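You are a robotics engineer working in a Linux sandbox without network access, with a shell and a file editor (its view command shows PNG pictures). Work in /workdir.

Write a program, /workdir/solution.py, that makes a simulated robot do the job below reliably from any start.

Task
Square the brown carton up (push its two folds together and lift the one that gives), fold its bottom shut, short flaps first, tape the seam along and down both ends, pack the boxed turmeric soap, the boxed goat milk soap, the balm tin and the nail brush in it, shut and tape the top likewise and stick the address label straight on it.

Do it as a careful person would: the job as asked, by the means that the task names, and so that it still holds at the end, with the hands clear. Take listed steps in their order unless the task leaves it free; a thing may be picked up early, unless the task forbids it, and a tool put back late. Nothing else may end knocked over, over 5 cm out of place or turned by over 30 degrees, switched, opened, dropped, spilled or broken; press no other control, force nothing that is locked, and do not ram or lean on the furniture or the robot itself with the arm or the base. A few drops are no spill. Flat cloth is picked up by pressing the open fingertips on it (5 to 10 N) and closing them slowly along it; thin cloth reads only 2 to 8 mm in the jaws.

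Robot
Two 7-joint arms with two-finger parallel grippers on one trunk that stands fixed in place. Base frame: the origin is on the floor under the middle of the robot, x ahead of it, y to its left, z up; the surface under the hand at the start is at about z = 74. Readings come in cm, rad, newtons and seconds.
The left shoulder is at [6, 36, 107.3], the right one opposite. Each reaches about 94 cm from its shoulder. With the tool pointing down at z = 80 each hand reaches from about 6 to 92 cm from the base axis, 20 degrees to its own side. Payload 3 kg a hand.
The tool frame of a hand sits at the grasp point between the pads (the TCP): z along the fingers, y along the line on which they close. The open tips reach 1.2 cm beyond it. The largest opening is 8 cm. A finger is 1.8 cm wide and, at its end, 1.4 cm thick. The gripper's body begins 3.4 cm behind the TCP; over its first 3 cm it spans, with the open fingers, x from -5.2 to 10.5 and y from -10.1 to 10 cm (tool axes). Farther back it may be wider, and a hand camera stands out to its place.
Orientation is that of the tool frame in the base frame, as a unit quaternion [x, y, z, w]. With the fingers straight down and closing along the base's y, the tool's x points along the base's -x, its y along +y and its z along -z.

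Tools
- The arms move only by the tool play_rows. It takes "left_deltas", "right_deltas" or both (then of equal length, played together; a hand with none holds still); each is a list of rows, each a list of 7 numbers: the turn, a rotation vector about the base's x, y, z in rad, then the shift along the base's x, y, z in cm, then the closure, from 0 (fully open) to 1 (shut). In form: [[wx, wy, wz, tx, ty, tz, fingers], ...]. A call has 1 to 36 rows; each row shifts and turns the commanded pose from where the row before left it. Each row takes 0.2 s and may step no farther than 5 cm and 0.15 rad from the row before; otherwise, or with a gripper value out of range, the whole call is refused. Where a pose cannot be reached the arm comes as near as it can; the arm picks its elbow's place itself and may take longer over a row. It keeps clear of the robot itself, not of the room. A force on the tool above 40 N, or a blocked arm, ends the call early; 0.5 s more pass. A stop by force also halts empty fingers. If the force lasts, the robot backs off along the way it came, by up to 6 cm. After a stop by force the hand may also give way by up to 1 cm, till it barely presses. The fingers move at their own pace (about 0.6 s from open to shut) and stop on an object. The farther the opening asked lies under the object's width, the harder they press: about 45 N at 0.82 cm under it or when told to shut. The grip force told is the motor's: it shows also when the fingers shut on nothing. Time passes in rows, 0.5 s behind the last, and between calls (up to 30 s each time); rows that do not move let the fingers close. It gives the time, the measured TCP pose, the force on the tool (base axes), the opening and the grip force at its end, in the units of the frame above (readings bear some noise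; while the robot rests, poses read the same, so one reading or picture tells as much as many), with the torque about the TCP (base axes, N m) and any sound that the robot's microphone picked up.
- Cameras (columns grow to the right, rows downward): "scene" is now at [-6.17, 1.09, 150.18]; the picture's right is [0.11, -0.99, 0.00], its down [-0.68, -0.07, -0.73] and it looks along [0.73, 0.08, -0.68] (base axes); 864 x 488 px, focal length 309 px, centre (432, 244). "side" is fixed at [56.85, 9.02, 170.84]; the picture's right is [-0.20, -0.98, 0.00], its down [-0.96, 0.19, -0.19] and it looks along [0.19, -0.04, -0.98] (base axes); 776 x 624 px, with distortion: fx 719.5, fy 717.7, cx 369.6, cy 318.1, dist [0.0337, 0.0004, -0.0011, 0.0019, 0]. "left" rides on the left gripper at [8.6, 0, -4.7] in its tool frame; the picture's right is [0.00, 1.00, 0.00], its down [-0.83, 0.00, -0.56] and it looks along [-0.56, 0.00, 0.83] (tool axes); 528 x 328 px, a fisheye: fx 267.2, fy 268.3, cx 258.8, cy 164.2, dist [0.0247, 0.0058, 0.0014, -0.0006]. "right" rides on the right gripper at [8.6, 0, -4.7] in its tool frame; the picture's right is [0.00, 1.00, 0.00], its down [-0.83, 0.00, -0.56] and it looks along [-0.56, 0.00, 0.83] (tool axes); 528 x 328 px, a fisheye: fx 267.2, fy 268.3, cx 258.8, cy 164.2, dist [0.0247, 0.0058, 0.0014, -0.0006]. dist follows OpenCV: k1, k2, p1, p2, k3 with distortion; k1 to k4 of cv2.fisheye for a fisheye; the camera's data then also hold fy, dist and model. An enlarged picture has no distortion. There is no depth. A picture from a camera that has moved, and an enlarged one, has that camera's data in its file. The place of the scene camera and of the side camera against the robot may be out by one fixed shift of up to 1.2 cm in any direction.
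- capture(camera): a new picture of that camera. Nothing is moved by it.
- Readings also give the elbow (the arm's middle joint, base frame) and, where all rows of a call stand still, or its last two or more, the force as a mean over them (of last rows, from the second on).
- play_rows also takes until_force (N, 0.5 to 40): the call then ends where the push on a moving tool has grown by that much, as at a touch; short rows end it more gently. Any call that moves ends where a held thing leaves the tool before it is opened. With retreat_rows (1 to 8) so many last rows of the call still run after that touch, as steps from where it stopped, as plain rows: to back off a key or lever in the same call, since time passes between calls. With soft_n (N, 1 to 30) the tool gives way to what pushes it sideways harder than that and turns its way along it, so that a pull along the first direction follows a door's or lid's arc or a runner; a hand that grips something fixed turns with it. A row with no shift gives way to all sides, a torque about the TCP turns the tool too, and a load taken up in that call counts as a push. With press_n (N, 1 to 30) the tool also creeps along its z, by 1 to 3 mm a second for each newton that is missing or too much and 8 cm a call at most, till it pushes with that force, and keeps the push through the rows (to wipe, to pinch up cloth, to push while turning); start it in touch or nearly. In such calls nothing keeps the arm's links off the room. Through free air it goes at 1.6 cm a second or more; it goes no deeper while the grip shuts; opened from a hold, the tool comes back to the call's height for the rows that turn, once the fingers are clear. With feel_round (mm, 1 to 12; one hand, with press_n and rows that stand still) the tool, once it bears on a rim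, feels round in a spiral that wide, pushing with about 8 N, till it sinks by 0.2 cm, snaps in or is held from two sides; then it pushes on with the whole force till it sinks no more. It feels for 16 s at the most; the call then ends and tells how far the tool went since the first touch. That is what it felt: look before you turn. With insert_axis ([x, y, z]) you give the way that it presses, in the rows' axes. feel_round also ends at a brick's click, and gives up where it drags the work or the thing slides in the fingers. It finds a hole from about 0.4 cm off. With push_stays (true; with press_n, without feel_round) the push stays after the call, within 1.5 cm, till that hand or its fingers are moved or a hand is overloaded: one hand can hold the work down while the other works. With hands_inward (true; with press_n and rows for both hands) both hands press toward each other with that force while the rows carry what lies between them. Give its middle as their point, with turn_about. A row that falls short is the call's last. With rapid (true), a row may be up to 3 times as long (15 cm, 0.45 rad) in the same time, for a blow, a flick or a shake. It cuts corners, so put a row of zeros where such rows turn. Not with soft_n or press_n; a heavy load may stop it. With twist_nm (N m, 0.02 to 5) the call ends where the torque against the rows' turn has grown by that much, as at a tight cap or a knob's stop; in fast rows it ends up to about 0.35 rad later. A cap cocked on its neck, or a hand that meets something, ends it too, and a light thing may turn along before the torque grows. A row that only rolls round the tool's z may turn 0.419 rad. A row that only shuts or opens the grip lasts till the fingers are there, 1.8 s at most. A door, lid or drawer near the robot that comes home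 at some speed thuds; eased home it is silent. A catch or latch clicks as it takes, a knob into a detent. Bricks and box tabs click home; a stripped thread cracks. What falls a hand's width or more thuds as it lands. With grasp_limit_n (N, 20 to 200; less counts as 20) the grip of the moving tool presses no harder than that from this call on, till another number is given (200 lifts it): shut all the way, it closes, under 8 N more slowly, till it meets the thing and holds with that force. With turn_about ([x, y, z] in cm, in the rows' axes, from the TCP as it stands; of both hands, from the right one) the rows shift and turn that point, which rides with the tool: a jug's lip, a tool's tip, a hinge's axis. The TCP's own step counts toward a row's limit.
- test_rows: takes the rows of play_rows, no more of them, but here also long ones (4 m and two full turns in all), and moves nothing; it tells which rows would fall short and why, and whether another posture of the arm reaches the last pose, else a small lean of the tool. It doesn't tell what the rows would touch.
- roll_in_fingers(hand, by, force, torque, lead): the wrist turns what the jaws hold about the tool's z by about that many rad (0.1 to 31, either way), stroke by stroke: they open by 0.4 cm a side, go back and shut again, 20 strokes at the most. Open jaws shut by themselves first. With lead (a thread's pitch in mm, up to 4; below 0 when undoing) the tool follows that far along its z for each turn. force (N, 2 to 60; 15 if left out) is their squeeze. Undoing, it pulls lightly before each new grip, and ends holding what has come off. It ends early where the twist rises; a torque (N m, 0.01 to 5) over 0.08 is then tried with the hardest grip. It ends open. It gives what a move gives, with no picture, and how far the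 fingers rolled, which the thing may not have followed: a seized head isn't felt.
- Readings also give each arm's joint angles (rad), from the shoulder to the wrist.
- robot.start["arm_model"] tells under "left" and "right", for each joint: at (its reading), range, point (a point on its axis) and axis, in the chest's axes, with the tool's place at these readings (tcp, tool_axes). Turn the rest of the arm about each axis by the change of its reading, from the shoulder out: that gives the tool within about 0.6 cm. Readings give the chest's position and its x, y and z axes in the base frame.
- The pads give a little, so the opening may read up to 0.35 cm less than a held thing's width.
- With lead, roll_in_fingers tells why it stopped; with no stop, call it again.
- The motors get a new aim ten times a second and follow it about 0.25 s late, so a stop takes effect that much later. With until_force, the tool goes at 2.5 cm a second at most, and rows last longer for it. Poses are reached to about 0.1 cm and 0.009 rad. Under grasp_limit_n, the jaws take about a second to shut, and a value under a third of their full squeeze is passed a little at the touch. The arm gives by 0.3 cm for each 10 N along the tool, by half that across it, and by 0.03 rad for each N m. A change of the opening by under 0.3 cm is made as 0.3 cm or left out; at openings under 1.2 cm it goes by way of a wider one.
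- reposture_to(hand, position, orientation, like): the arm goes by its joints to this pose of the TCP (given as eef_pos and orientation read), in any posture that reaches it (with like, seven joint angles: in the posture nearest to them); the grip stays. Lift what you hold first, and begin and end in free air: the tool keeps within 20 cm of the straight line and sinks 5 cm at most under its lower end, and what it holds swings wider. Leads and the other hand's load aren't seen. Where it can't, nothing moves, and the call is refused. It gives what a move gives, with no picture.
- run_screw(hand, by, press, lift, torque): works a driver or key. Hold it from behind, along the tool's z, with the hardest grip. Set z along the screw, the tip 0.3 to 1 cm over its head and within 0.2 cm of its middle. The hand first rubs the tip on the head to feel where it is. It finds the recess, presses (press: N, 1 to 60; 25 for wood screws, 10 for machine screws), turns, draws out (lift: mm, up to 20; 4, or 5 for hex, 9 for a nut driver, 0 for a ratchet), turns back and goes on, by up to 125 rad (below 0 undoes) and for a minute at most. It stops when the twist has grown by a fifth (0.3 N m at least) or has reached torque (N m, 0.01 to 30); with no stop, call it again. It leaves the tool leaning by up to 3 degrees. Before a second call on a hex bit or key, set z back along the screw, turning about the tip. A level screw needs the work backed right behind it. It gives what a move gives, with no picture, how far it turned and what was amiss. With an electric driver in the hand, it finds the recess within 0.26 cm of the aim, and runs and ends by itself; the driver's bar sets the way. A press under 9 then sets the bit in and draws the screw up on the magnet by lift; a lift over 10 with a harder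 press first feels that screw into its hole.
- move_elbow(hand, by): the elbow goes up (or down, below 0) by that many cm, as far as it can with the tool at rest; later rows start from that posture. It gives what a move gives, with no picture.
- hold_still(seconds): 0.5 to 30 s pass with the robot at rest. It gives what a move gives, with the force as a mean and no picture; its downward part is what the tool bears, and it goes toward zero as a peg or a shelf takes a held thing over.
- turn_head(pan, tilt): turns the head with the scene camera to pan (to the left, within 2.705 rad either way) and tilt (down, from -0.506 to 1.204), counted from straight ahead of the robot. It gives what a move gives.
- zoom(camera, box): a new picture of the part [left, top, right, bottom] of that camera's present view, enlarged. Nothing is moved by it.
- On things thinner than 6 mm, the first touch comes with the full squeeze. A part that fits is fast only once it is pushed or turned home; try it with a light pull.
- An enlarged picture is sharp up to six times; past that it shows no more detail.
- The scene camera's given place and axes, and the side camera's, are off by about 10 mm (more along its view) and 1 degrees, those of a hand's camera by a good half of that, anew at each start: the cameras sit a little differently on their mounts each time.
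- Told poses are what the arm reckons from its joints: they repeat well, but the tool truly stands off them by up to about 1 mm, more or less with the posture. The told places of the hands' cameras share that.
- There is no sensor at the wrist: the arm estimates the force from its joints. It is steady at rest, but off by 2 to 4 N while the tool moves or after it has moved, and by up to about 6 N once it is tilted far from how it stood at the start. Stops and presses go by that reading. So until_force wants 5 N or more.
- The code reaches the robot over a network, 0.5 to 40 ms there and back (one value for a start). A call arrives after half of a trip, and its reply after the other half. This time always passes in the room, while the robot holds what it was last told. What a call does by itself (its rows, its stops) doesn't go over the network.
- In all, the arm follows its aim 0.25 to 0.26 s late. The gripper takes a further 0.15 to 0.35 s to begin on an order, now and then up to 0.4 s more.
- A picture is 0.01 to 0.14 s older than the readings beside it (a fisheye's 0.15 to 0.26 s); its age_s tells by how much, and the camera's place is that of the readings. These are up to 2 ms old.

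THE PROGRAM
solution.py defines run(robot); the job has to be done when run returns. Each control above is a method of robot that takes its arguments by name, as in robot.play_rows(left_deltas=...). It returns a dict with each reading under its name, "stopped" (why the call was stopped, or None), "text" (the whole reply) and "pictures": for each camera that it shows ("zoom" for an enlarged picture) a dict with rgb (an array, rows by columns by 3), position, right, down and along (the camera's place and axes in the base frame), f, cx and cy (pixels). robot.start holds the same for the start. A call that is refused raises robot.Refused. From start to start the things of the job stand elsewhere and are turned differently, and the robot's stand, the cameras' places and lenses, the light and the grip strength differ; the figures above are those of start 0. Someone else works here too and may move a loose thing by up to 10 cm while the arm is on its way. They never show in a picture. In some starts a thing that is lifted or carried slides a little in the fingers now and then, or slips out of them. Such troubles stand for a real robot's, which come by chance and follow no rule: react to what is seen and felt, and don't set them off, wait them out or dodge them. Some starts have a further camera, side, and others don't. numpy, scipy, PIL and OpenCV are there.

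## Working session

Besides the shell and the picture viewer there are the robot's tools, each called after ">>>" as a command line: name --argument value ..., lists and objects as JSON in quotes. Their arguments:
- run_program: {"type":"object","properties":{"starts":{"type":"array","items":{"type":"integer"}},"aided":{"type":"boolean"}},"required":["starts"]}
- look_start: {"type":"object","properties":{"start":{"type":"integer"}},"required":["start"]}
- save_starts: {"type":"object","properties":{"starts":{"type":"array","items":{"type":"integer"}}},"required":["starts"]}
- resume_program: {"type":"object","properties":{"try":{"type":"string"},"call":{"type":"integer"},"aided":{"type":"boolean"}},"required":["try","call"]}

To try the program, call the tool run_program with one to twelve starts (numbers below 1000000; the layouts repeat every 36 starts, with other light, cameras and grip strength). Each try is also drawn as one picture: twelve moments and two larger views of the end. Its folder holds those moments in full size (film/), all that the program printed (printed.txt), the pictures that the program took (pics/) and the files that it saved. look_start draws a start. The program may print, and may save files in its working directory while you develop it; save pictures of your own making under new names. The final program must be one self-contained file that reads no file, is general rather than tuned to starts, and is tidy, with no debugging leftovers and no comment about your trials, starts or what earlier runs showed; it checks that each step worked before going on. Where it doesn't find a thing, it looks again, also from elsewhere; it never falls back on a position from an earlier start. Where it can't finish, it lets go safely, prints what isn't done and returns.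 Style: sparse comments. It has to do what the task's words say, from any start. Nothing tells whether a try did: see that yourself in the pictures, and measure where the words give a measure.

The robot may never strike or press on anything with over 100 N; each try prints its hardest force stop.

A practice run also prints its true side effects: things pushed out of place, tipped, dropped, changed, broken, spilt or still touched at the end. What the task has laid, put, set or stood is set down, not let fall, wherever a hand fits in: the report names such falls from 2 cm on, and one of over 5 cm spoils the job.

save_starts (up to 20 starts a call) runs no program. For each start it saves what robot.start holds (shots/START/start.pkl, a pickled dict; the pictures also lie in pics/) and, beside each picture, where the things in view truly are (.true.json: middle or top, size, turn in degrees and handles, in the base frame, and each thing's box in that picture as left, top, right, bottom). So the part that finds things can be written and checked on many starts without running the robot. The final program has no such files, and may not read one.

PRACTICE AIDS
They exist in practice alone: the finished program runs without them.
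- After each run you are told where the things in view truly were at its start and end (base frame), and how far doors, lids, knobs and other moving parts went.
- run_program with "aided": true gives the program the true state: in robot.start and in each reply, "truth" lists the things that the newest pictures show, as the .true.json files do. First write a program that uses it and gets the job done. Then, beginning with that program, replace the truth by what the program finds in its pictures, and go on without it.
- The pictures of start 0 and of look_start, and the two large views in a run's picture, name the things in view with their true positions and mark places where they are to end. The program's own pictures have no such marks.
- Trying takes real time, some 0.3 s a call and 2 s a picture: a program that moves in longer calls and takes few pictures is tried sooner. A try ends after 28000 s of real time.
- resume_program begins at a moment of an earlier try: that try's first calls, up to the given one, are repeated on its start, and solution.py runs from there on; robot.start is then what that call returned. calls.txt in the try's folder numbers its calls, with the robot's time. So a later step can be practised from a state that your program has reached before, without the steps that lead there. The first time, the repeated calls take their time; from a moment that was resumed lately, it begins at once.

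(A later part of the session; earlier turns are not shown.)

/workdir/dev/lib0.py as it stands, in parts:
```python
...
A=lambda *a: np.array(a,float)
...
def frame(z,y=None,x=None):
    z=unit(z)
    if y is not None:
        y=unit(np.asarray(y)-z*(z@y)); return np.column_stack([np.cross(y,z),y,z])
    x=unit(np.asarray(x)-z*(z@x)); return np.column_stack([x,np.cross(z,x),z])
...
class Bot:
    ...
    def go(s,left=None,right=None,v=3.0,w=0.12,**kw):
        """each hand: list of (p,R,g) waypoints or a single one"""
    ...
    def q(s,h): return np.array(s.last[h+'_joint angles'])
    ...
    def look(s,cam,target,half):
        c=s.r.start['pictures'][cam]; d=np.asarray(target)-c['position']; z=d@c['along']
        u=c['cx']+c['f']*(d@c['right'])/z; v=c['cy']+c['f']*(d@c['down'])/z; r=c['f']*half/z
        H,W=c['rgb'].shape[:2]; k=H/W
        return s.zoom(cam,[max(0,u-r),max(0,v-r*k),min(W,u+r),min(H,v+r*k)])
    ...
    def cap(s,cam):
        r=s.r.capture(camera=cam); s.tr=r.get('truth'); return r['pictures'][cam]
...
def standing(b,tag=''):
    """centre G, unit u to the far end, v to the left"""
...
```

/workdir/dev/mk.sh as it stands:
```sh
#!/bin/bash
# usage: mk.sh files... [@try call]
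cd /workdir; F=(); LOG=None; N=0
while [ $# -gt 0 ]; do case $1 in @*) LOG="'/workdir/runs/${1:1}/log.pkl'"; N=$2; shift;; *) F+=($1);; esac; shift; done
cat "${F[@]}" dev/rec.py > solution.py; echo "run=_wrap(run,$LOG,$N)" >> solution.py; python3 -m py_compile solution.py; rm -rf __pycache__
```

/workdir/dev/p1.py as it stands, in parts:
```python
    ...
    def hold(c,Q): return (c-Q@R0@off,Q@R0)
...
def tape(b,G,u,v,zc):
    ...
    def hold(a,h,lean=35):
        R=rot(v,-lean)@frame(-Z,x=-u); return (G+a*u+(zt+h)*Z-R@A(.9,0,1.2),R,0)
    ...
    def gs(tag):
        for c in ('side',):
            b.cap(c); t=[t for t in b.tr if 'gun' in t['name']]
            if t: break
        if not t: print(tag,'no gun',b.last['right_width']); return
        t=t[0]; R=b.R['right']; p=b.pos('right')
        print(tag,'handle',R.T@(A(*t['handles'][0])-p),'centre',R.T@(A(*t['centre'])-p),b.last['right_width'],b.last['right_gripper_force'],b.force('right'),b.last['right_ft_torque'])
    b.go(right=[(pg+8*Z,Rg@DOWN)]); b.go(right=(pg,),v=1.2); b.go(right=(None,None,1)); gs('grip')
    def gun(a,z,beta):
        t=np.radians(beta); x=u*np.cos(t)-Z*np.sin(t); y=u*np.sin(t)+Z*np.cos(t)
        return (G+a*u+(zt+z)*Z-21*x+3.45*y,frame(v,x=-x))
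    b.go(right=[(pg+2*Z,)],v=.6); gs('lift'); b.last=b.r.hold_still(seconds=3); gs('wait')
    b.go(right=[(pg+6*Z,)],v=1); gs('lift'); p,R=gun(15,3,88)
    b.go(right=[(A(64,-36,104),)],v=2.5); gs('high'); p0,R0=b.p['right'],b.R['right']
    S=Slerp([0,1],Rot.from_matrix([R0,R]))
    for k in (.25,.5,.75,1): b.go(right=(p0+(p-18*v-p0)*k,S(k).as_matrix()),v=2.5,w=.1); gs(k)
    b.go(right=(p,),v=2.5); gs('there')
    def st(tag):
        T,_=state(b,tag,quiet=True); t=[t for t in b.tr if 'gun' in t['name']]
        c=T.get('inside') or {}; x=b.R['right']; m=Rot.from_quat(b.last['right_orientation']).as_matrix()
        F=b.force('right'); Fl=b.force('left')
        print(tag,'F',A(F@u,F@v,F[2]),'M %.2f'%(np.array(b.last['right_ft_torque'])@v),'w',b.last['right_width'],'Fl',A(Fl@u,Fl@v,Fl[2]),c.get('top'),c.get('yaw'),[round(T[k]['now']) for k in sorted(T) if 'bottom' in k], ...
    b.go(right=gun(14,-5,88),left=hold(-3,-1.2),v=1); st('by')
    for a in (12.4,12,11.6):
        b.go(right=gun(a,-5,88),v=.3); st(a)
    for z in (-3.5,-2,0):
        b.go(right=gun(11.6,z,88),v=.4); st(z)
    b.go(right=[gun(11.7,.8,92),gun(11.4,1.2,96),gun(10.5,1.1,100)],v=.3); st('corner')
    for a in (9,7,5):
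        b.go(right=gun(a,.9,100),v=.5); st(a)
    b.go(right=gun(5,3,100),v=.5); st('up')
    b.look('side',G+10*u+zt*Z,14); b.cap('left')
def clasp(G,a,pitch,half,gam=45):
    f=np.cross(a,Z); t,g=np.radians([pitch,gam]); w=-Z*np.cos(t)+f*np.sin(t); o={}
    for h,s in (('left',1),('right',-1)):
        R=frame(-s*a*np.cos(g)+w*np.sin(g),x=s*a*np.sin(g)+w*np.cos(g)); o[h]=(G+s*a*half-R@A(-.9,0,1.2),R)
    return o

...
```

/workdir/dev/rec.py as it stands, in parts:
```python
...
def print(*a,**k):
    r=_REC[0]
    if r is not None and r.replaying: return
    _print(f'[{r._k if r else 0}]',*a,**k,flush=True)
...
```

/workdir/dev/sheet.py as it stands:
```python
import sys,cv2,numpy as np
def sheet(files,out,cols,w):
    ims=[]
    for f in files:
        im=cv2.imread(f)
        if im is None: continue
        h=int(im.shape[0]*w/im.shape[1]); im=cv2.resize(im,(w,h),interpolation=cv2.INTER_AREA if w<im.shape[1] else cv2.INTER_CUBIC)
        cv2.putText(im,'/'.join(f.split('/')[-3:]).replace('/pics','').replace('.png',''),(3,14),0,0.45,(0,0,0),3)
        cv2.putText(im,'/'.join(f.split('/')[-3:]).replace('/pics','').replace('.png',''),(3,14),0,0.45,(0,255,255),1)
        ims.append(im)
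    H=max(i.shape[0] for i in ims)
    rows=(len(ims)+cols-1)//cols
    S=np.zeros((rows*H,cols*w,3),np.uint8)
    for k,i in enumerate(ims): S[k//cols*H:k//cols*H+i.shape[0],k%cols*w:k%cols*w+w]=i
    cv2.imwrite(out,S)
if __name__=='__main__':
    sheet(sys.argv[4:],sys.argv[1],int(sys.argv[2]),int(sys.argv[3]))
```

>>> resume_program --try "037_start26" --call 75 --aided true

```text
start 26: the program ran to its end; ended at 196 s after 49 calls; force stops 0; side effects: order carton back bottom is still touched; order carton front bottom is still touched; order gun is still touched; picture: runs/043_start26/film.png
truly, at the start (base frame, cm): brown carton middle [68.6, -0.9, 74.2], turned -103.0 degrees; boxed turmeric soap middle [62.9, 23.7, 75.8], turned -96.0 degrees; brown carton inside top [64.5, 0.1, 81.8], turned -103.0 degrees; boxed goat milk soap middle [64.6, 35.6, 75.8], turned -91.0 degrees; balm tin middle [72.7, 21.8, 75.8], turned -98.0 degrees; nail brush middle [74.8, 33.6, 75.9], turned -104.0 degrees; address label middle [88.2, 23.1, 81.5], turned -93.0 degrees; brown carton back bottom flap middle [56.7, -13.5, 75.1], turned to 0.0 degrees (shut 90.0, open 0.0); brown carton front bottom flap middle [60.2, 1.1, 74.2], turned to 0.0 degrees (shut 90.0, open 0.0); brown carton right bottom flap middle [56.3, -17.0, 74.4], turned to -0.0 degrees (shut 90.0, open 0.0); brown carton left bottom flap middle [61.4, 4.4, 74.8], turned to 0.0 degrees (shut 90.0, open 0.0); brown carton back wall middle [65.1, -15.5, 75.1], turned to 178.0 degrees (shut 90.0, open 0.0); brown carton left wall middle [69.4, 2.5, 74.8], turned to 2.0 degrees (shut 90.0, open 0.0); brown carton back top flap middle [73.5, -17.5, 75.1], turned to 0.0 degrees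 (shut 90.0, open 0.0); goods mat middle [68.9, 28.9, 74.2], turned -98.0 degrees; brown carton front top flap middle [77.0, -2.9, 74.2], turned to 0.0 degrees (shut 90.0, open 0.0)
truly, at the end (base frame, cm): brown carton middle [69.3, 2.9, 86.4], turned 162.0 degrees; boxed turmeric soap middle [62.9, 23.7, 75.8], turned -96.0 degrees; brown carton inside top [66.9, -4.4, 90.6], turned 162.0 degrees; boxed goat milk soap middle [64.6, 35.6, 75.8], turned -91.0 degrees; balm tin middle [72.7, 21.8, 75.8], turned -98.0 degrees; nail brush middle [74.8, 33.6, 75.9], turned -104.0 degrees; address label middle [88.2, 23.1, 81.5], turned -93.0 degrees; brown carton right bottom flap middle [59.6, -2.2, 90.8], turned to 90.0 degrees (shut 90.0, open 0.0); brown carton back bottom flap middle [65.1, -7.9, 91.2], turned to 90.3 degrees (shut 90.0, open 0.0); brown carton front bottom flap middle [68.1, -0.7, 91.2], turned to 90.3 degrees (shut 90.0, open 0.0); red tape gun middle [78.4, -8.3, 108.9], turned 162.0 degrees; brown carton back wall middle [64.0, -11.5, 86.4], turned to 92.6 degrees (shut 90.0, open 0.0); brown carton right wall middle [56.0, -0.9, 86.4], turned to 87.4 degrees (shut 90.0, open 0.0); brown carton left bottom flap middle [73.7, -6.4, 90.6], turned to 93.8 degrees (shut 90.0, open 0.0); brown carton right top flap middle [56.0, -0.8, 78.2], turned to 0.1 degrees (shut 90.0, open 0.0); brown carton back top flap middle [64.0, -11.5, 77.8], turned to -0.1 degrees (shut 90.0, open 0.0)
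truly, parts that move: brown carton back bottom flap turns from 90 (shut) to 0 (open) degrees: 0 at the start, 0 to 90.3 on the way, 90.3 at the end; brown carton front bottom flap turns from 90 (shut) to 0 (open) degrees: 0 at the start, 0 to 90.3 on the way, 90.3 at the end; brown carton right bottom flap turns from 90 (shut) to 0 (open) degrees: -0 at the start, -0 to 90 on the way, 90 at the end; brown carton left bottom flap turns from 90 (shut) to 0 (open) degrees: 0 at the start, 0 to 93.9 on the way, 93.8 at the end; brown carton back wall turns from 90 (shut) to 0 (open) degrees: 178 at the start, 92.6 to 178 on the way, 92.6 at the end; brown carton left wall turns from 90 (shut) to 0 (open) degrees: 2 at the start, 2 to 87.4 on the way, 87.4 at the end; brown carton back top flap turns from 90 (shut) to 0 (open) degrees: 0 at the start, -0.1 to 0.5 on the way, -0.1 at the end; brown carton front top flap turns from 90 (shut) to 0 (open) degrees: 0 at the start, 0 to 0 on the way, 0 at the end
-3.8] [-0.2, 0.31, -0.16]
[84] wait handle [ 4.01 -0.05  0.09] centre [-5.39  1.82  0.09] 2.2 40.4 [ 0.3  1.1 -4.3] [-0.23, 0.26, -0.15]
[86] lift handle [3.94 0.03 0.09] centre [-5.35  1.81  0.09] 2.2 40.0 [-0.5  1.8 -4.3] [-0.3, 0.26, -0.1]
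[88] high handle [ 3.98 -0.11  0.04] centre [-5.42  1.76  0.14] 2.2 40.0 [-0.8  3.2 -2.3] [-0.4, 0.17, -0.07]
[90] 0.25 handle [4.01 0.02 0.06] centre [-5.4   1.74  0.07] 2.2 40.4 [-0.7  1.5 -4. ] [-0.19, 0.21, -0.03]
[92] 0.5 handle [ 3.89 -0.07  0.03] centre [-5.45  1.66  0.08] 2.2 40.3 [-0.4  2.1 -3. ] [-0.35, -0.02, -0.11]
[94] 0.75 handle [ 3.93 -0.06  0.03] centre [-5.37  1.71  0.09] 2.2 40.6 [-2.3  2.5 -3.9] [-0.22, -0.13, -0.3]
[96] 1 handle [ 3.88  0.01 -0.02] centre [-5.39  1.77  0.03] 2.2 40.6 [-3.7  1.5 -2.2] [-0.19, 0.04, -0.6]
[98] there handle [ 3.91 -0.07  0.03] centre [-5.45  1.69  0.07] 2.2 39.8 [-3.4  3.8 -2.2] [-0.35, 0.0, -0.66]
[100] by F [-4.04  1.42  0.  ] M -0.08 w 2.2 Fl [-8.09 -2.94 15.3 ] [66.9, -4.4, 90.6] 162.0 [90, 90, 94, 90] [86.6, 117.8] []
[102] 12.4 F [-0.71  2.5  -2.1 ] M -0.51 w 2.2 Fl [-7.7 -2.5 15.3] [66.9, -4.4, 90.6] 162.0 [90, 90, 94, 90] [86.6, 117.9] []
[103]    >> heard: rip
[104] 12 F [ 1.92  2.83 -2.5 ] M -1.05 w 2.2 Fl [-7.99 -2.6  15.5 ] [66.9, -4.4, 90.6] 162.0 [90, 90, 94, 90] [86.5, 118.0] []
[106] 11.6 F [ 1.67  3.28 -1.2 ] M -1.17 w 2.21 Fl [-7.96 -2.69 15.3 ] [66.9, -4.4, 90.6] 162.0 [90, 90, 94, 90] [86.5, 118.2] []
[108] -3.5 F [ 0.81  2.37 -2.3 ] M -1.10 w 2.22 Fl [-8.05 -2.72 15.4 ] [66.9, -4.4, 90.6] 162.0 [90, 90, 94, 90] [88.0, 119.7] []
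[109]    >> heard: rip
[110] -2 F [ 1.47  1.95 -3.4 ] M -1.00 w 2.22 Fl [-7.96 -2.69 15.3 ] [66.9, -4.4, 90.6] 162.0 [90, 90, 94, 90] [89.4, 121.1] []
[111]    >> heard: rip
[112] 0 F [-4.41  2.88 -2.3 ] M -0.04 w 2.2 Fl [-6.95 -2.57 14.9 ] [66.9, -4.4, 90.6] 162.0 [90, 90, 94, 90] [91.6, 122.7] []
[114] corner F [-4.88  3.04 -2.  ] M -0.10 w 2.2 Fl [-7.64 -2.38 15.2 ] [66.9, -4.4, 90.6] 162.0 [90, 90, 94, 90] [90.8, 123.1] []
[116] 9 F [-4.87  3.67 -1.8 ] M -0.08 w 2.2 Fl [-7.1  -2.73 14.9 ] [66.9, -4.4, 90.6] 162.0 [90, 90, 94, 90] [90.5, 122.9] []
[118] 7 F [-3.33  2.49 -0.2 ] M -0.06 w 2.2 Fl [-6.91 -2.35 14.9 ] [66.9, -4.4, 90.6] 162.0 [90, 90, 94, 90] [90.6, 123.0] []
[120] 5 F [-3.4   2.37 -0.4 ] M -0.07 w 2.2 Fl [-7.14 -2.63 14.9 ] [66.9, -4.4, 90.6] 162.0 [90, 90, 94, 90] [90.5, 122.9] []
[122] up F [-2.95  2.62 -2.6 ] M -0.08 w 2.2 Fl [-6.85 -2.54 14.8 ] [66.9, -4.4, 90.6] 162.0 [90, 90, 94, 90] [92.7, 125.0] []
```

```bash
cd /workdir; ls runs/043_start26/pics/*.png | tail -3; python3 dev/sheet.py dev/s.png 2 700 $(ls runs/043_start26/pics/*.png | tail -2)
```

```text
runs/043_start26/pics/157_side.png
runs/043_start26/pics/158_zoom.png
runs/043_start26/pics/159_left.png
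```

View /workdir/dev/s.png

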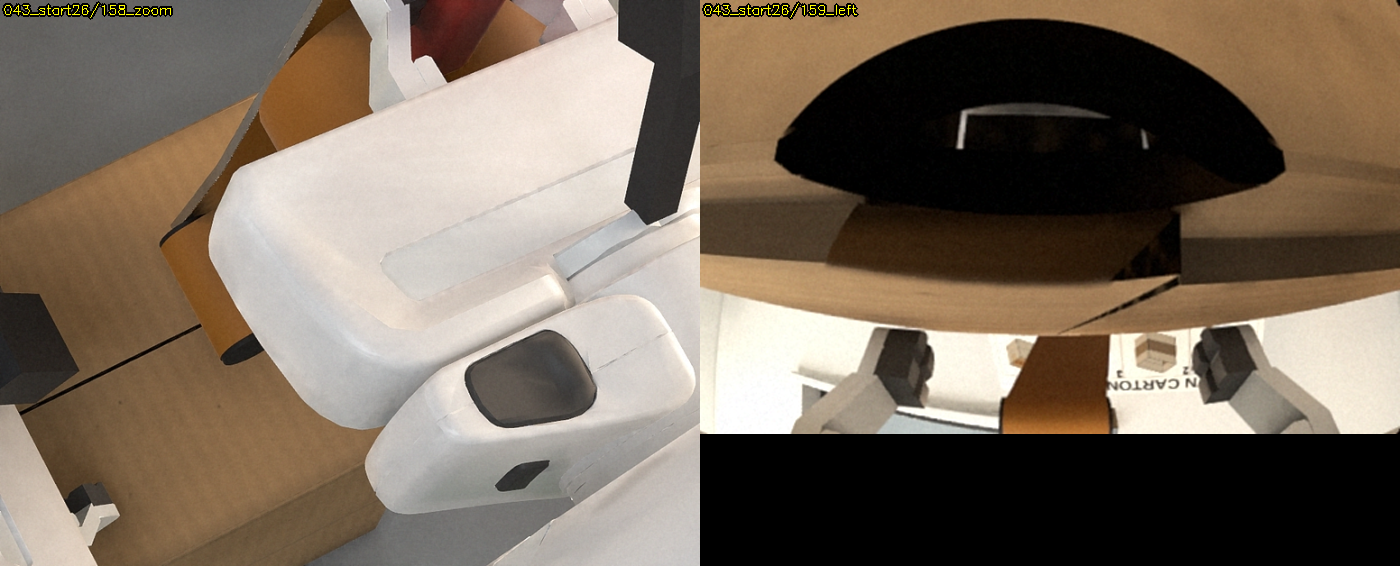

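```bash
cd /workdir; python3 - <<'E'
s=open('dev/p1.py').read()
s=s.replace("-21*x+3.45*y","-19.5*x+3.45*y")
i=s.index("    b.go(right=gun(14,-5,88),left=hold"); j=s.index("def clasp")
s=s[:i]+'''    b.go(right=gun(14.5,-5,94),left=hold(-3,-1.2),v=1); st('by'); G,u,v=standing(b)
    for a in (13,12.6,12.3,12,11.7):
        b.go(right=gun(a,-5,94),v=.3); st(a)
    b.go(right=gun(11.7,-1,94),v=.4); st('top')
    b.go(right=[gun(11.7,-.3,94),gun(11.5,.4,94),gun(11,.7,92),gun(10,.8,90)],v=.3); st('corner')
    for a in (8,6):
        b.go(right=gun(a,.75,88),v=.5); st(a)
    def side(a,w,h,gam=55):
        g=np.radians(gam); R=frame(-v*np.cos(g)-Z*np.sin(g),x=v*np.sin(g)-Z*np.cos(g))
        return (G+a*u+w*v+(zt+h)*Z-R@A(.9,0,1.2),R,.5)
    b.go(left=hold(-3,2),v=.7); st('lifted')
    b.go(left=[(hold(-4,4)[0]+6*v,),side(-2,11,4),side(0,5.8,1.5)],w=.14); st('side'); b.cap('left'); print(b.q('left'))
    b.go(left=side(0,5.8,-.8),v=.5); st('pressed')
    for a,be in ((0,80),(-5,72),(-10,60)):
        b.go(right=gun(a,.75,be),v=.8); st(a)
    b.look('side',G+zt*Z,18)
    b.go(right=[gun(-11,.7,55),gun(-11.7,.4,48),gun(-12,-.3,40),gun(-12.0,-1.2,32)],v=.6,w=.06); st('corner'); print(b.q('right'))
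    for z in (-4,-7):
        b.go(right=gun(-12.0,z,28),v=.5); st(z)
    b.look('scene',G-11*u+zt*Z,16)
    for be in (40,48,54,60,66):
        b.go(right=gun(-12.2,-7,be),v=1,w=.05); st(be)
    b.go(right=gun(-17,-7,60),v=.6); st('away'); b.look('scene',G-11*u+zt*Z,16); b.look('side',G+zt*Z,18)
'''+s[j:]
open('dev/p1.py','w').write(s)
E
dev/mk.sh dev/lib0.py dev/p1.py @043_start26 96; sed -n 90,100p runs/043_start26/calls.txt
```

```text
90 168.6 s capture
91 170.3 s play_rows
92 170.4 s capture
93 172.1 s play_rows
94 172.2 s capture
95 173.9 s play_rows
96 174.0 s capture
97 176.2 s play_rows
98 176.2 s capture
99 178.6 s play_rows
100 178.6 s capture
```

```bash
cd /workdir; python3 - <<'E'
s=open('dev/p1.py').read()
i=s.index("    b.go(right=[(pg+2*Z,)],v=.6)"); j=s.index("    def st(tag)")
s=s[:i]+'''    b.go(right=[(pg+2*Z,)],v=.6); p,R=gun(15,3,88)
    b.go(right=[(pg+6*Z,),(A(64,-36,104),),(p-18*v,R),(p,)],v=2,w=.1); gs('there')
'''+s[j:]
open('dev/p1.py','w').write(s)
E
dev/mk.sh dev/lib0.py dev/p1.py @037_start26 75
```

```text
(no output)
```

>>> resume_program --try "037_start26" --call 75 --aided true

```text
start 26: the program ran to its end; ended at 223 s after 65 calls; force stops 0; side effects: order carton front bottom is still touched; order gun is still touched; picture: runs/044_start26/film.png
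truly, at the start (base frame, cm): brown carton middle [68.6, -0.9, 74.2], turned -103.0 degrees; boxed turmeric soap middle [62.9, 23.7, 75.8], turned -96.0 degrees; brown carton inside top [64.5, 0.1, 81.8], turned -103.0 degrees; boxed goat milk soap middle [64.6, 35.6, 75.8], turned -91.0 degrees; balm tin middle [72.7, 21.8, 75.8], turned -98.0 degrees; nail brush middle [74.8, 33.6, 75.9], turned -104.0 degrees; address label middle [88.2, 23.1, 81.5], turned -93.0 degrees; brown carton back bottom flap middle [56.7, -13.5, 75.1], turned to 0.0 degrees (shut 90.0, open 0.0); brown carton front bottom flap middle [60.2, 1.1, 74.2], turned to 0.0 degrees (shut 90.0, open 0.0); brown carton right bottom flap middle [56.3, -17.0, 74.4], turned to -0.0 degrees (shut 90.0, open 0.0); brown carton left bottom flap middle [61.4, 4.4, 74.8], turned to 0.0 degrees (shut 90.0, open 0.0); brown carton back wall middle [65.1, -15.5, 75.1], turned to 178.0 degrees (shut 90.0, open 0.0); brown carton left wall middle [69.4, 2.5, 74.8], turned to 2.0 degrees (shut 90.0, open 0.0); brown carton back top flap middle [73.5, -17.5, 75.1], turned to 0.0 degrees (shut 90.0, open 0.0); goods mat middle [68.9, 28.9, 74.2], turned -98.0 degrees; brown carton front top flap middle [77.0, -2.9, 74.2], turned to 0.0 degrees (shut 90.0, open 0.0)
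truly, at the end (base frame, cm): brown carton middle [69.3, 2.8, 86.4], turned 162.0 degrees; boxed turmeric soap middle [62.9, 23.7, 75.8], turned -96.0 degrees; brown carton inside top [66.9, -4.5, 90.6], turned 162.0 degrees; boxed goat milk soap middle [64.6, 35.6, 75.8], turned -91.0 degrees; balm tin middle [72.7, 21.8, 75.8], turned -98.0 degrees; nail brush middle [74.8, 33.6, 75.9], turned -104.0 degrees; address label middle [88.2, 23.1, 81.5], turned -93.0 degrees; brown carton front bottom flap middle [68.1, -0.8, 91.2], turned to 90.4 degrees (shut 90.0, open 0.0); red tape gun middle [49.4, 1.2, 103.0], turned -17.0 degrees; brown carton left bottom flap middle [73.7, -6.5, 90.6], turned to 93.8 degrees (shut 90.0, open 0.0); brown carton back bottom flap middle [65.1, -7.9, 91.2], turned to 90.3 degrees (shut 90.0, open 0.0); brown carton right bottom flap middle [59.5, -2.3, 90.8], turned to 90.9 degrees (shut 90.0, open 0.0); brown carton left wall middle [77.2, -7.8, 86.4], turned to 87.4 degrees (shut 90.0, open 0.0); brown carton right wall middle [55.9, -0.9, 86.4], turned to 87.4 degrees (shut 90.0, open 0.0); brown carton back wall middle [63.9, -11.6, 86.4], turned to 92.6 degrees (shut 90.0, open 0.0); brown carton front top flap middle [69.2, 2.8, 77.8], turned to 0.9 degrees (shut 90.0, open 0.0)
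truly, parts that move: brown carton back bottom flap turns from 90 (shut) to 0 (open) degrees: 0 at the start, 0 to 90.3 on the way, 90.3 at the end; brown carton front bottom flap turns from 90 (shut) to 0 (open) degrees: 0 at the start, 0 to 90.4 on the way, 90.4 at the end; brown carton right bottom flap turns from 90 (shut) to 0 (open) degrees: -0 at the start, -0 to 90.9 on the way, 90.9 at the end; brown carton left bottom flap turns from 90 (shut) to 0 (open) degrees: 0 at the start, 0 to 93.9 on the way, 93.8 at the end; brown carton back wall turns from 90 (shut) to 0 (open) degrees: 178 at the start, 92.6 to 178 on the way, 92.6 at the end; brown carton left wall turns from 90 (shut) to 0 (open) degrees: 2 at the start, 2 to 87.4 on the way, 87.4 at the end; brown carton back top flap turns from 90 (shut) to 0 (open) degrees: 0 at the start, 0 to 0.5 on the way, 0.2 at the end; brown carton front top flap turns from 90 (shut) to 0 (open) degrees: 0 at the start, 0 to 1.4 on the way, 0.9 at the end
 [-3.25  1.57  7.  ] M -0.03 w 2.2 Fl [-7.34 -0.39 13.6 ] [66.9, -4.4, 90.6] 162.0 [90, 90, 94, 91] [91.3, 122.4] []
[104]    >> heard: rip
[105] 6 F [-3.15  1.92  7.4 ] M 0.07 w 2.2 Fl [-7.72 -0.19 13.8 ] [66.9, -4.4, 90.6] 162.0 [90, 90, 94, 91] [91.3, 122.4] []
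[107] lifted F [-4.57  1.77  8.7 ] M 0.16 w 2.2 Fl [-0.14 -1.52 -3.1 ] [66.9, -4.4, 90.6] 162.0 [90, 90, 94, 91] [91.3, 122.4] []
[109] side F [-3.11  3.09  8.5 ] M 0.19 w 2.2 Fl [-2.35  2.39  1.1 ] [66.9, -4.4, 90.6] 162.0 [90, 90, 94, 91] [91.3, 122.4] []
[110] [-0.12  0.76  0.66  1.54  0.21  0.93 -1.63]
[112] pressed F [-3.3   2.71  7.7 ] M 0.20 w 2.2 Fl [-5.8   2.64 11.2 ] [66.9, -4.4, 90.6] 162.0 [90, 90, 91] [91.3, 122.4] []
[113]    >> heard: rip, rip
[114] 0 F [-2.14  1.09  7.  ] M -0.17 w 2.2 Fl [-5.86  2.51 11.2 ] [66.9, -4.4, 90.6] 162.0 [90, 90, 91] [91.1, 123.6] []
[115]    >> heard: rip
[116] -5 F [-2.29  2.2   6.1 ] M -0.43 w 2.2 Fl [-5.55  2.19 11.  ] [66.9, -4.4, 90.6] 162.0 [90, 90, 94] [91.0, 124.1] []
[117]    >> heard: rip, rip
[118] -10 F [-3.43  2.78  5.2 ] M -0.37 w 2.18 Fl [-5.61  2.38 11.  ] [66.9, -4.4, 90.6] 162.0 [90, 90, 94] [90.9, 123.7] []
[121] corner F [-5.47  4.22  8.9 ] M -1.26 w 2.31 Fl [-5.52  2.41 11.1 ] [66.9, -4.4, 90.6] 162.0 [90, 90, 94, 91] [90.9, 115.4] []
[121] [ 0.01 -0.12  0.67  2.65  2.48  1.14 -0.65]
[123] -4 F [-6.06  1.5   9.  ] M -1.66 w 2.61 Fl [-6.24  2.7  11.7 ] [66.9, -4.4, 90.6] 162.0 [90, 90, 94, 91] [91.1, 110.1] []
[124]    >> heard: rip
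[125] -7 F [-5.79  3.59  9.9 ] M -2.09 w 2.99 Fl [-5.64  2.48 11.4 ] [66.9, -4.4, 90.6] 162.0 [90, 90, 94, 91] [91.2, 105.7] []
[127]    >> heard: rip
[128] 40 F [-6.59  3.12 11.2 ] M -2.02 w 3.11 Fl [-5.8   2.95 11.4 ] [66.9, -4.4, 90.6] 162.0 [90, 90, 94, 91] [91.1, 110.2] []
[129]    >> heard: rip
[130] 48 F [-5.74  1.81 11.6 ] M -2.38 w 3.24 Fl [-5.67  2.57 11.4 ] [66.9, -4.4, 90.6] 162.0 [90, 90, 94, 91] [91.0, 112.5] []
[132] 54 F [-6.37  2.45 14.9 ] M -2.50 w 3.35 Fl [-4.89  2.09 11.1 ] [66.9, -4.4, 90.6] 162.0 [90, 90, 94, 91] [90.9, 114.1] []
[133]    >> heard: rip
[134] 60 F [-7.48  1.99 16.  ] M -2.59 w 3.52 Fl [-4.76  2.34 10.8 ] [66.9, -4.4, 90.6] 162.0 [90, 90, 94, 91] [90.9, 115.3] []
[135]    >> heard: rip
[136] 66 F [-8.68  2.44 19.7 ] M -2.88 w 3.67 Fl [-4.98  2.69 10.9 ] [66.9, -4.4, 90.6] 162.0 [90, 90, 94, 91] [90.9, 116.4] []
[137]    >> heard: rip, rip
[138] away F [-2.64  1.66 10.2 ] M -1.88 w 3.68 Fl [-5.61  2.38 11.3 ] [66.9, -4.5, 90.6] 162.0 [90, 90, 94, 91] [90.9, 115.0] []
```

```bash
cd /workdir; head -20 runs/044_start26/printed.txt | cut -c1-170; python3 dev/sheet.py dev/s.png 2 600 $(ls runs/044_start26/pics/*zoom.png | tail -4)
```

```text
[75] held th 89.1 kB84 kT0 fB84 lB96 rB89 rT0 | in [65.7, -4.2, 90.6] 162.0 | c [68.0, 3.1, 86.4] 162.0 90 Fl [-3.  -2.   9.3] Fr [-0.3  0.9  1. ]
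[75] [ 1.11  0.53 -0.5   2.05  0.12  0.04  0.31]
[76] again th 87.4 kB84 kT0 fB85 lB94 rB90 rT0 | in [66.4, -4.3, 90.6] 162.0 | c [68.8, 3.0, 86.4] 162.0 90 Fl [-3.  -2.   9.3] Fr [-0.3  0.9  1. ]
[80] grip handle [3.96 0.02 0.05] centre [-5.42  1.69  0.05] 2.2 39.7 [2.3 0.3 1. ] [-0.13, 0.03, -0.11]
[84] there handle [ 3.88 -0.03  0.04] centre [-5.38  1.74  0.09] 2.2 39.8 [-4.4  2.1 -1.7] [-0.39, -0.04, -0.76]
[86] by F [-3.91  1.36 -1.9 ] M -0.23 w 2.2 Fl [-9.49 -0.24 14.6 ] [66.9, -4.4, 90.6] 162.0 [90, 90, 94, 90] [84.6, 116.0] []
[87]  th 87.4 kB90 fB90 lB94 rB90 rT0 | in [66.9, -4.4, 90.6] 162.0 | c [69.2, 2.9, 86.4] 162.0 90 Fl [-9.1  2.7 14.6] Fr [-3.3  2.5 -1.9]
[89] 13 F [-4.51  1.9  -3.3 ] M -0.16 w 2.2 Fl [-8.83 -0.34 14.6 ] [66.9, -4.4, 90.6] 162.0 [90, 90, 94, 90] [84.5, 116.0] []
[91] 12.6 F [-4.09  2.88 -2.9 ] M -0.08 w 2.2 Fl [-8.86 -0.25 14.7 ] [66.9, -4.4, 90.6] 162.0 [90, 90, 94, 90] [84.5, 115.9] []
[93] 12.3 F [-4.32  2.28 -1.7 ] M -0.01 w 2.2 Fl [-8.19 -0.35 14.1 ] [66.9, -4.4, 90.6] 162.0 [90, 90, 94, 90] [84.5, 116.0] []
[95] 12 F [-2.    2.92 -1.4 ] M -0.41 w 2.2 Fl [-8.76 -0.22 14.8 ] [66.9, -4.4, 90.6] 162.0 [90, 90, 94, 90] [84.6, 115.9] []
[97] 11.7 F [-0.48  2.79 -2.2 ] M -0.82 w 2.2 Fl [-8.19 -0.35 14.2 ] [66.9, -4.4, 90.6] 162.0 [90, 90, 94, 90] [84.6, 115.9] []
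[98]    >> heard: rip, rip
[99] top F [ 0.18  2.37 -2.2 ] M -0.76 w 2.2 Fl [-9.36 -0.31 14.9 ] [66.9, -4.4, 90.6] 162.0 [90, 90, 94, 90] [88.6, 119.8] []
[100]    >> heard: rip
[101] corner F [-3.49  2.02  7.8 ] M 0.05 w 2.2 Fl [-7.72 -0.19 13.9 ] [66.9, -4.4, 90.6] 162.0 [90, 90, 94, 91] [91.3, 122.1] []
[102]    >> heard: rip
[103] 8 F [-3.25  1.57  7.  ] M -0.03 w 2.2 Fl [-7.34 -0.39 13.6 ] [66.9, -4.4, 90.6] 162.0 [90, 90, 94, 91] [91.3, 122.4] []
[104]    >> heard: rip
[105] 6 F [-3.15  1.92  7.4 ] M 0.07 w 2.2 Fl [-7.72 -0.19 13.8 ] [66.9, -4.4, 90.6] 162.0 [90, 90, 94, 91] [91.3, 122.4] []
```

View /workdir/dev/s.png

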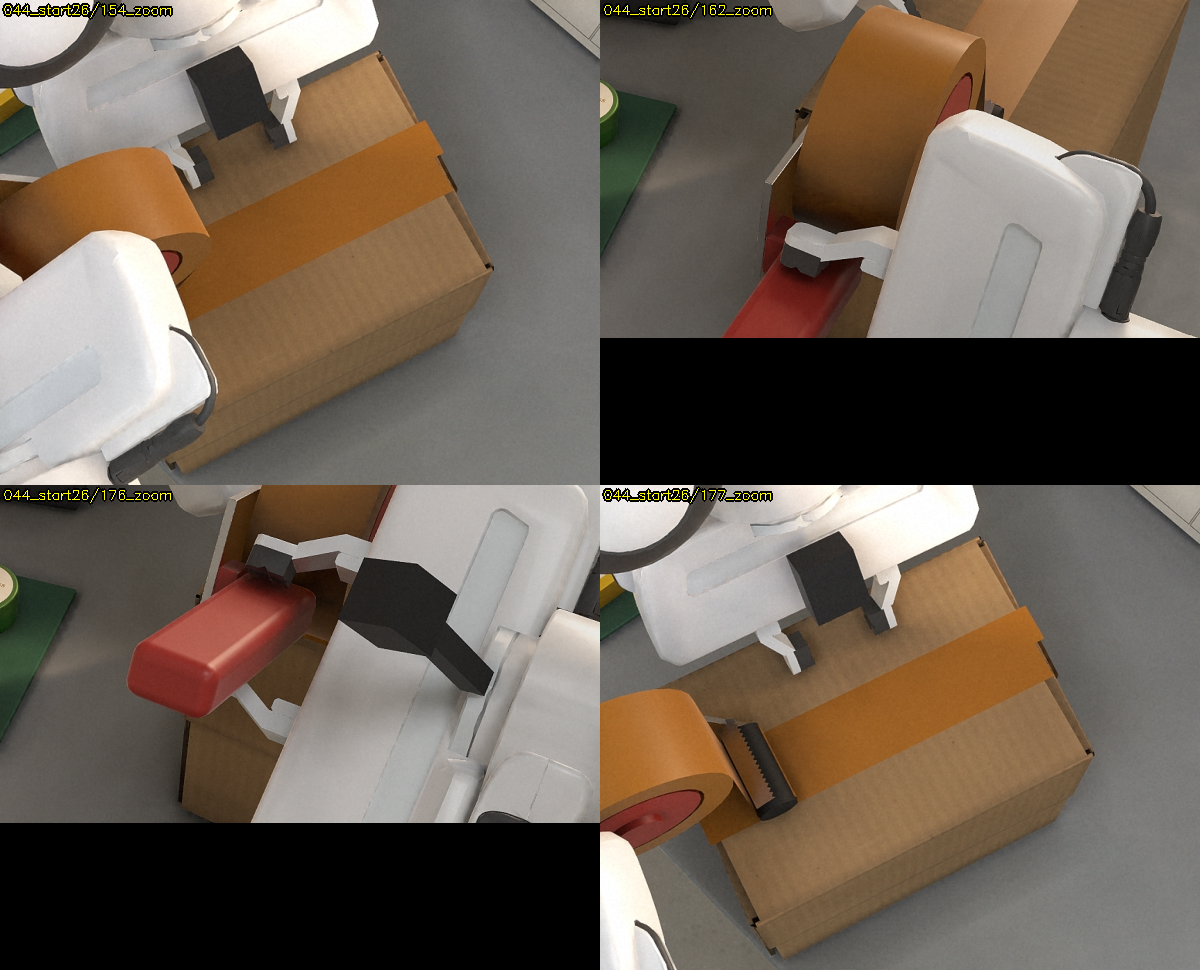

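```bash
cd /workdir; python3 - <<'E'
s=open('dev/p1.py').read()
i=s.index("    b.go(right=[gun(-11,.7,55)"); j=s.index("def clasp")
s=s[:i]+'''    b.go(right=[gun(-11.3,.8,62),gun(-12.4,1.0,58),gun(-13.3,.3,45),gun(-13.6,-1,28)],v=.6,w=.06); st('corner'); print(b.q('right'))
    for a in (-13.1,-12.8,-12.5,-12.3):
        b.go(right=gun(a,-1,28),v=.3); st(a)
    for z in (-4,-7):
        b.go(right=gun(a,z,28),v=.5); st(z)
    b.look('scene',G-11*u+zt*Z,16)
    for be in (40,48,54,60,66):
        b.go(right=gun(a-.3,-7,be),v=1,w=.05); st(be)
    b.go(right=gun(-17,-7,60),v=.6); st('away'); b.look('scene',G-11*u+zt*Z,16); b.look('side',G+zt*Z,18)
'''+s[j:]
open('dev/p1.py','w').write(s)
E
dev/mk.sh dev/lib0.py dev/p1.py @044_start26 119
```

```text
(no output)
```

>>> resume_program --try "044_start26" --call 119 --aided true

```text
start 26: the program ran to its end; ended at 224 s after 29 calls; force stops 0; side effects: order carton front bottom is still touched; picture: runs/045_start26/film.png
truly, at the start (base frame, cm): brown carton middle [68.6, -0.9, 74.2], turned -103.0 degrees; boxed turmeric soap middle [62.9, 23.7, 75.8], turned -96.0 degrees; brown carton inside top [64.5, 0.1, 81.8], turned -103.0 degrees; boxed goat milk soap middle [64.6, 35.6, 75.8], turned -91.0 degrees; balm tin middle [72.7, 21.8, 75.8], turned -98.0 degrees; nail brush middle [74.8, 33.6, 75.9], turned -104.0 degrees; address label middle [88.2, 23.1, 81.5], turned -93.0 degrees; brown carton back bottom flap middle [56.7, -13.5, 75.1], turned to 0.0 degrees (shut 90.0, open 0.0); brown carton front bottom flap middle [60.2, 1.1, 74.2], turned to 0.0 degrees (shut 90.0, open 0.0); brown carton right bottom flap middle [56.3, -17.0, 74.4], turned to -0.0 degrees (shut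 90.0, open 0.0); brown carton left bottom flap middle [61.4, 4.4, 74.8], turned to 0.0 degrees (shut 90.0, open 0.0); brown carton back wall middle [65.1, -15.5, 75.1], turned to 178.0 degrees (shut 90.0, open 0.0); brown carton left wall middle [69.4, 2.5, 74.8], turned to 2.0 degrees (shut 90.0, open 0.0); brown carton back top flap middle [73.5, -17.5, 75.1], turned to 0.0 degrees (shut 90.0, open 0.0); goods mat middle [68.9, 28.9, 74.2], turned -98.0 degrees; brown carton front top flap middle [77.0, -2.9, 74.2], turned to 0.0 degrees (shut 90.0, open 0.0)
truly, at the end (base frame, cm): brown carton middle [70.2, 4.8, 86.4], turned 154.0 degrees; boxed turmeric soap middle [62.9, 23.7, 75.8], turned -96.0 degrees; brown carton inside top [66.9, -2.1, 90.6], turned 154.0 degrees; boxed goat milk soap middle [64.6, 35.6, 75.8], turned -91.0 degrees; balm tin middle [72.7, 21.8, 75.8], turned -98.0 degrees; nail brush middle [74.8, 33.6, 75.9], turned -104.0 degrees; address label middle [88.2, 23.1, 81.5], turned -93.0 degrees; brown carton front bottom flap middle [68.6, 1.3, 91.4], turned to 86.9 degrees (shut 90.0, open 0.0); brown carton left bottom flap middle [73.3, -5.0, 90.6], turned to 93.7 degrees (shut 90.0, open 0.0); brown carton back bottom flap middle [64.3, -6.1, 93.6], turned to 51.2 degrees (shut 90.0, open 0.0); brown carton right bottom flap middle [59.9, 1.0, 90.8], turned to 89.9 degrees (shut 90.0, open 0.0); brown carton left wall middle [76.7, -6.8, 86.4], turned to 87.4 degrees (shut 90.0, open 0.0); brown carton back wall middle [63.0, -8.8, 86.4], turned to 92.6 degrees (shut 90.0, open 0.0); brown carton right wall middle [56.5, 2.8, 86.4], turned to 87.4 degrees (shut 90.0, open 0.0); brown carton front top flap middle [70.1, 4.6, 77.8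], turned to 2.7 degrees (shut 90.0, open 0.0); brown carton left top flap middle [76.7, -6.8, 78.2], turned to 0.0 degrees (shut 90.0, open 0.0)
truly, parts that move: brown carton back bottom flap turns from 90 (shut) to 0 (open) degrees: 0 at the start, 0 to 86.2 on the way, 51.2 at the end; brown carton front bottom flap turns from 90 (shut) to 0 (open) degrees: 0 at the start, 0 to 88 on the way, 86.9 at the end; brown carton right bottom flap turns from 90 (shut) to 0 (open) degrees: -0 at the start, -0 to 90 on the way, 89.9 at the end; brown carton left bottom flap turns from 90 (shut) to 0 (open) degrees: 0 at the start, 0 to 93.9 on the way, 93.7 at the end; brown carton back wall turns from 90 (shut) to 0 (open) degrees: 178 at the start, 92.3 to 178 on the way, 92.6 at the end; brown carton left wall turns from 90 (shut) to 0 (open) degrees: 2 at the start, 2 to 87.7 on the way, 87.4 at the end; brown carton back top flap turns from 90 (shut) to 0 (open) degrees: 0 at the start, -0.9 to 1 on the way, 1 at the end; brown carton front top flap turns from 90 (shut) to 0 (open) degrees: 0 at the start, 0 to 3.7 on the way, 2.7 at the end
[121] corner F [-1.41  1.12  2.5 ] M 0.12 w 0.0 Fl [-1.92  1.37  5.5 ] [66.9, -2.2, 90.6] 154.0 [51, 87, 94, 90] [] []
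[121] [ 2.63  1.05 -1.03  2.85  0.08  0.    1.6 ]
[123] -13.1 F [-3.    1.13  1.3 ] M -0.05 w 0.0 Fl [-2.14  1.41  5.5 ] [66.9, -2.2, 90.6] 154.0 [51, 87, 94, 90] [] []
[125] -12.8 F [-3.11  2.46  1.  ] M -0.07 w 0.0 Fl [-2.27  1.47  5.5 ] [66.9, -2.2, 90.6] 154.0 [51, 87, 94, 90] [] []
[127] -12.5 F [-3.75  1.51  0.6 ] M -0.13 w 0.0 Fl [-2.33  1.35  5.6 ] [66.9, -2.2, 90.6] 154.0 [51, 87, 94, 90] [] []
[129] -12.3 F [-3.47  0.98  0.9 ] M -0.05 w 0.0 Fl [-1.89  1.6   5.2 ] [66.9, -2.2, 90.6] 154.0 [51, 87, 94, 90] [] []
[131] -4 F [-4.23  1.36  1.5 ] M -0.16 w 0.0 Fl [-1.95  1.47  5.2 ] [66.9, -2.2, 90.6] 154.0 [51, 87, 94, 90] [] []
[133] -7 F [-3.75  1.83  2.  ] M 0.02 w 0.0 Fl [-2.17  1.5   5.5 ] [66.9, -2.2, 90.6] 154.0 [51, 87, 94, 90] [] []
[136] 40 F [-2.09  0.27  0.7 ] M -0.28 w 0.0 Fl [-2.71  1.54  4.9 ] [66.9, -2.2, 90.6] 154.0 [51, 87, 94, 90] [] []
[138] 48 F [-2.03  3.02  0.6 ] M -0.15 w 0.0 Fl [-2.8   1.51  5.3 ] [66.9, -2.2, 90.6] 154.0 [51, 87, 94, 90] [] []
[140] 54 F [-1.68 -0.02 -1.7 ] M -0.21 w 0.0 Fl [-3.15  1.92  4.6 ] [66.9, -2.2, 90.6] 154.0 [51, 87, 94, 90] [] []
[142] 60 F [-1.13  1.21  0.7 ] M 0.03 w 0.0 Fl [-1.44  2.48  4.7 ] [66.9, -2.2, 90.6] 154.0 [51, 87, 94, 90] [] []
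[144] 66 F [-2.21  0.97 -0.2 ] M -0.28 w 0.0 Fl [-3.15  2.24  5.8 ] [66.9, -2.2, 90.6] 154.0 [51, 87, 94, 90] [] []
[146] away F [-2.42  1.63  1.2 ] M -0.15 w 0.0 Fl [-2.75  0.68  4.2 ] [66.9, -2.1, 90.6] 154.0 [51, 87, 94, 90] [] []
```

```bash
cd /workdir; paste <(sed -n 75,92p runs/044_start26/calls.txt) <(sed -n 75,92p runs/045_start26/calls.txt); ls runs/045_start26/film; python3 dev/sheet.py dev/s.png 3 500 $(ls runs/045_start26/film/*.png | sed -n '1p;2p;3p;4p;5p;12p')
```

```text
75 152.3 s capture	75 152.3 s capture
76 152.5 s capture	76 152.5 s capture
77 154.2 s play_rows	77 154.2 s play_rows
78 156.2 s play_rows	78 156.2 s play_rows
79 157.5 s play_rows	79 157.5 s play_rows
80 157.6 s capture	80 157.6 s capture
81 159.2 s play_rows	81 159.2 s play_rows
82 166.9 s play_rows	82 161.4 s play_rows
83 169.8 s play_rows	83 164.4 s play_rows
84 169.9 s capture	84 164.4 s capture
85 172.3 s play_rows	85 166.8 s play_rows
86 172.3 s capture	86 166.8 s capture
87 172.4 s capture	87 166.9 s capture
88 173.7 s play_rows	88 168.2 s play_rows
89 173.8 s capture	89 168.3 s capture
90 174.7 s play_rows	90 169.2 s play_rows
91 174.8 s capture	91 169.3 s capture
92 175.5 s play_rows	92 170.0 s play_rows
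00_152s.png
01_161s.png
02_161s.png
03_170s.png
04_180s.png
05_180s.png
06_190s.png
07_190s.png
08_208s.png
09_219s.png
10_219s.png
11_224s.png
```

View /workdir/dev/s.png

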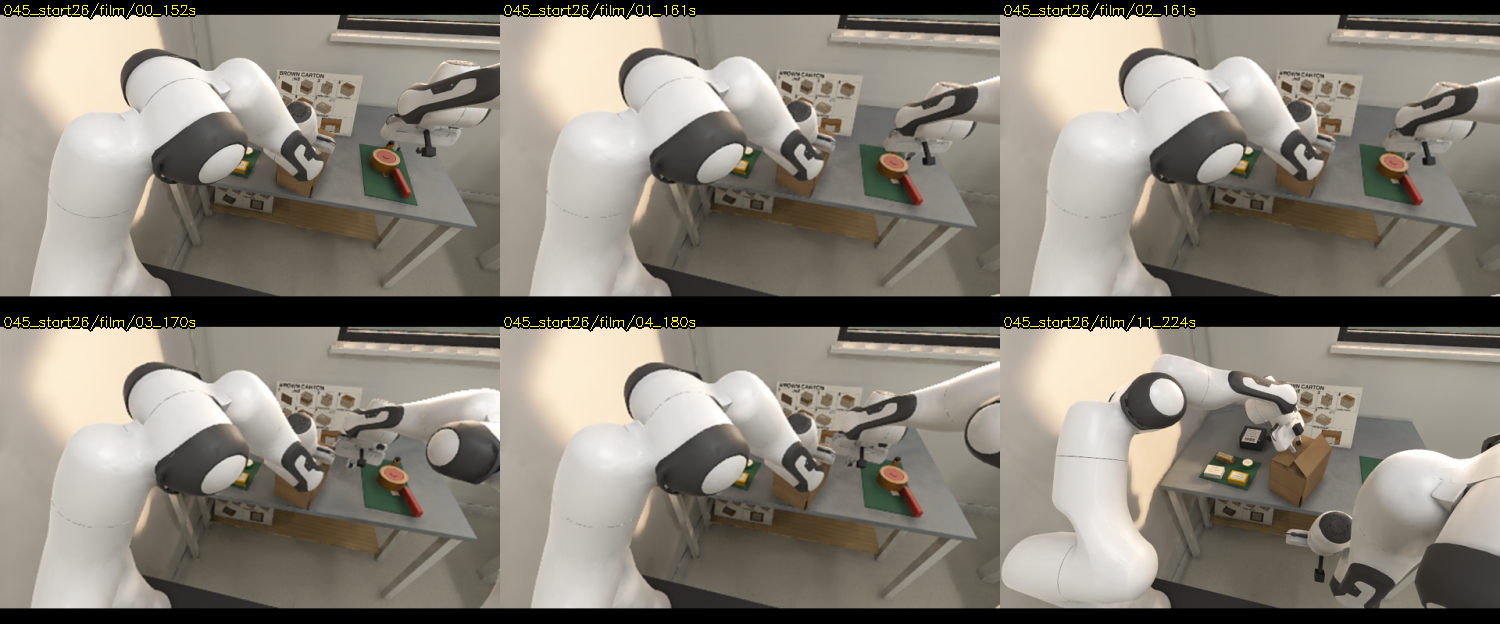

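```bash
cd /workdir; dev/mk.sh dev/lib0.py dev/p1.py @037_start26 75
```

```text
(no output)
```

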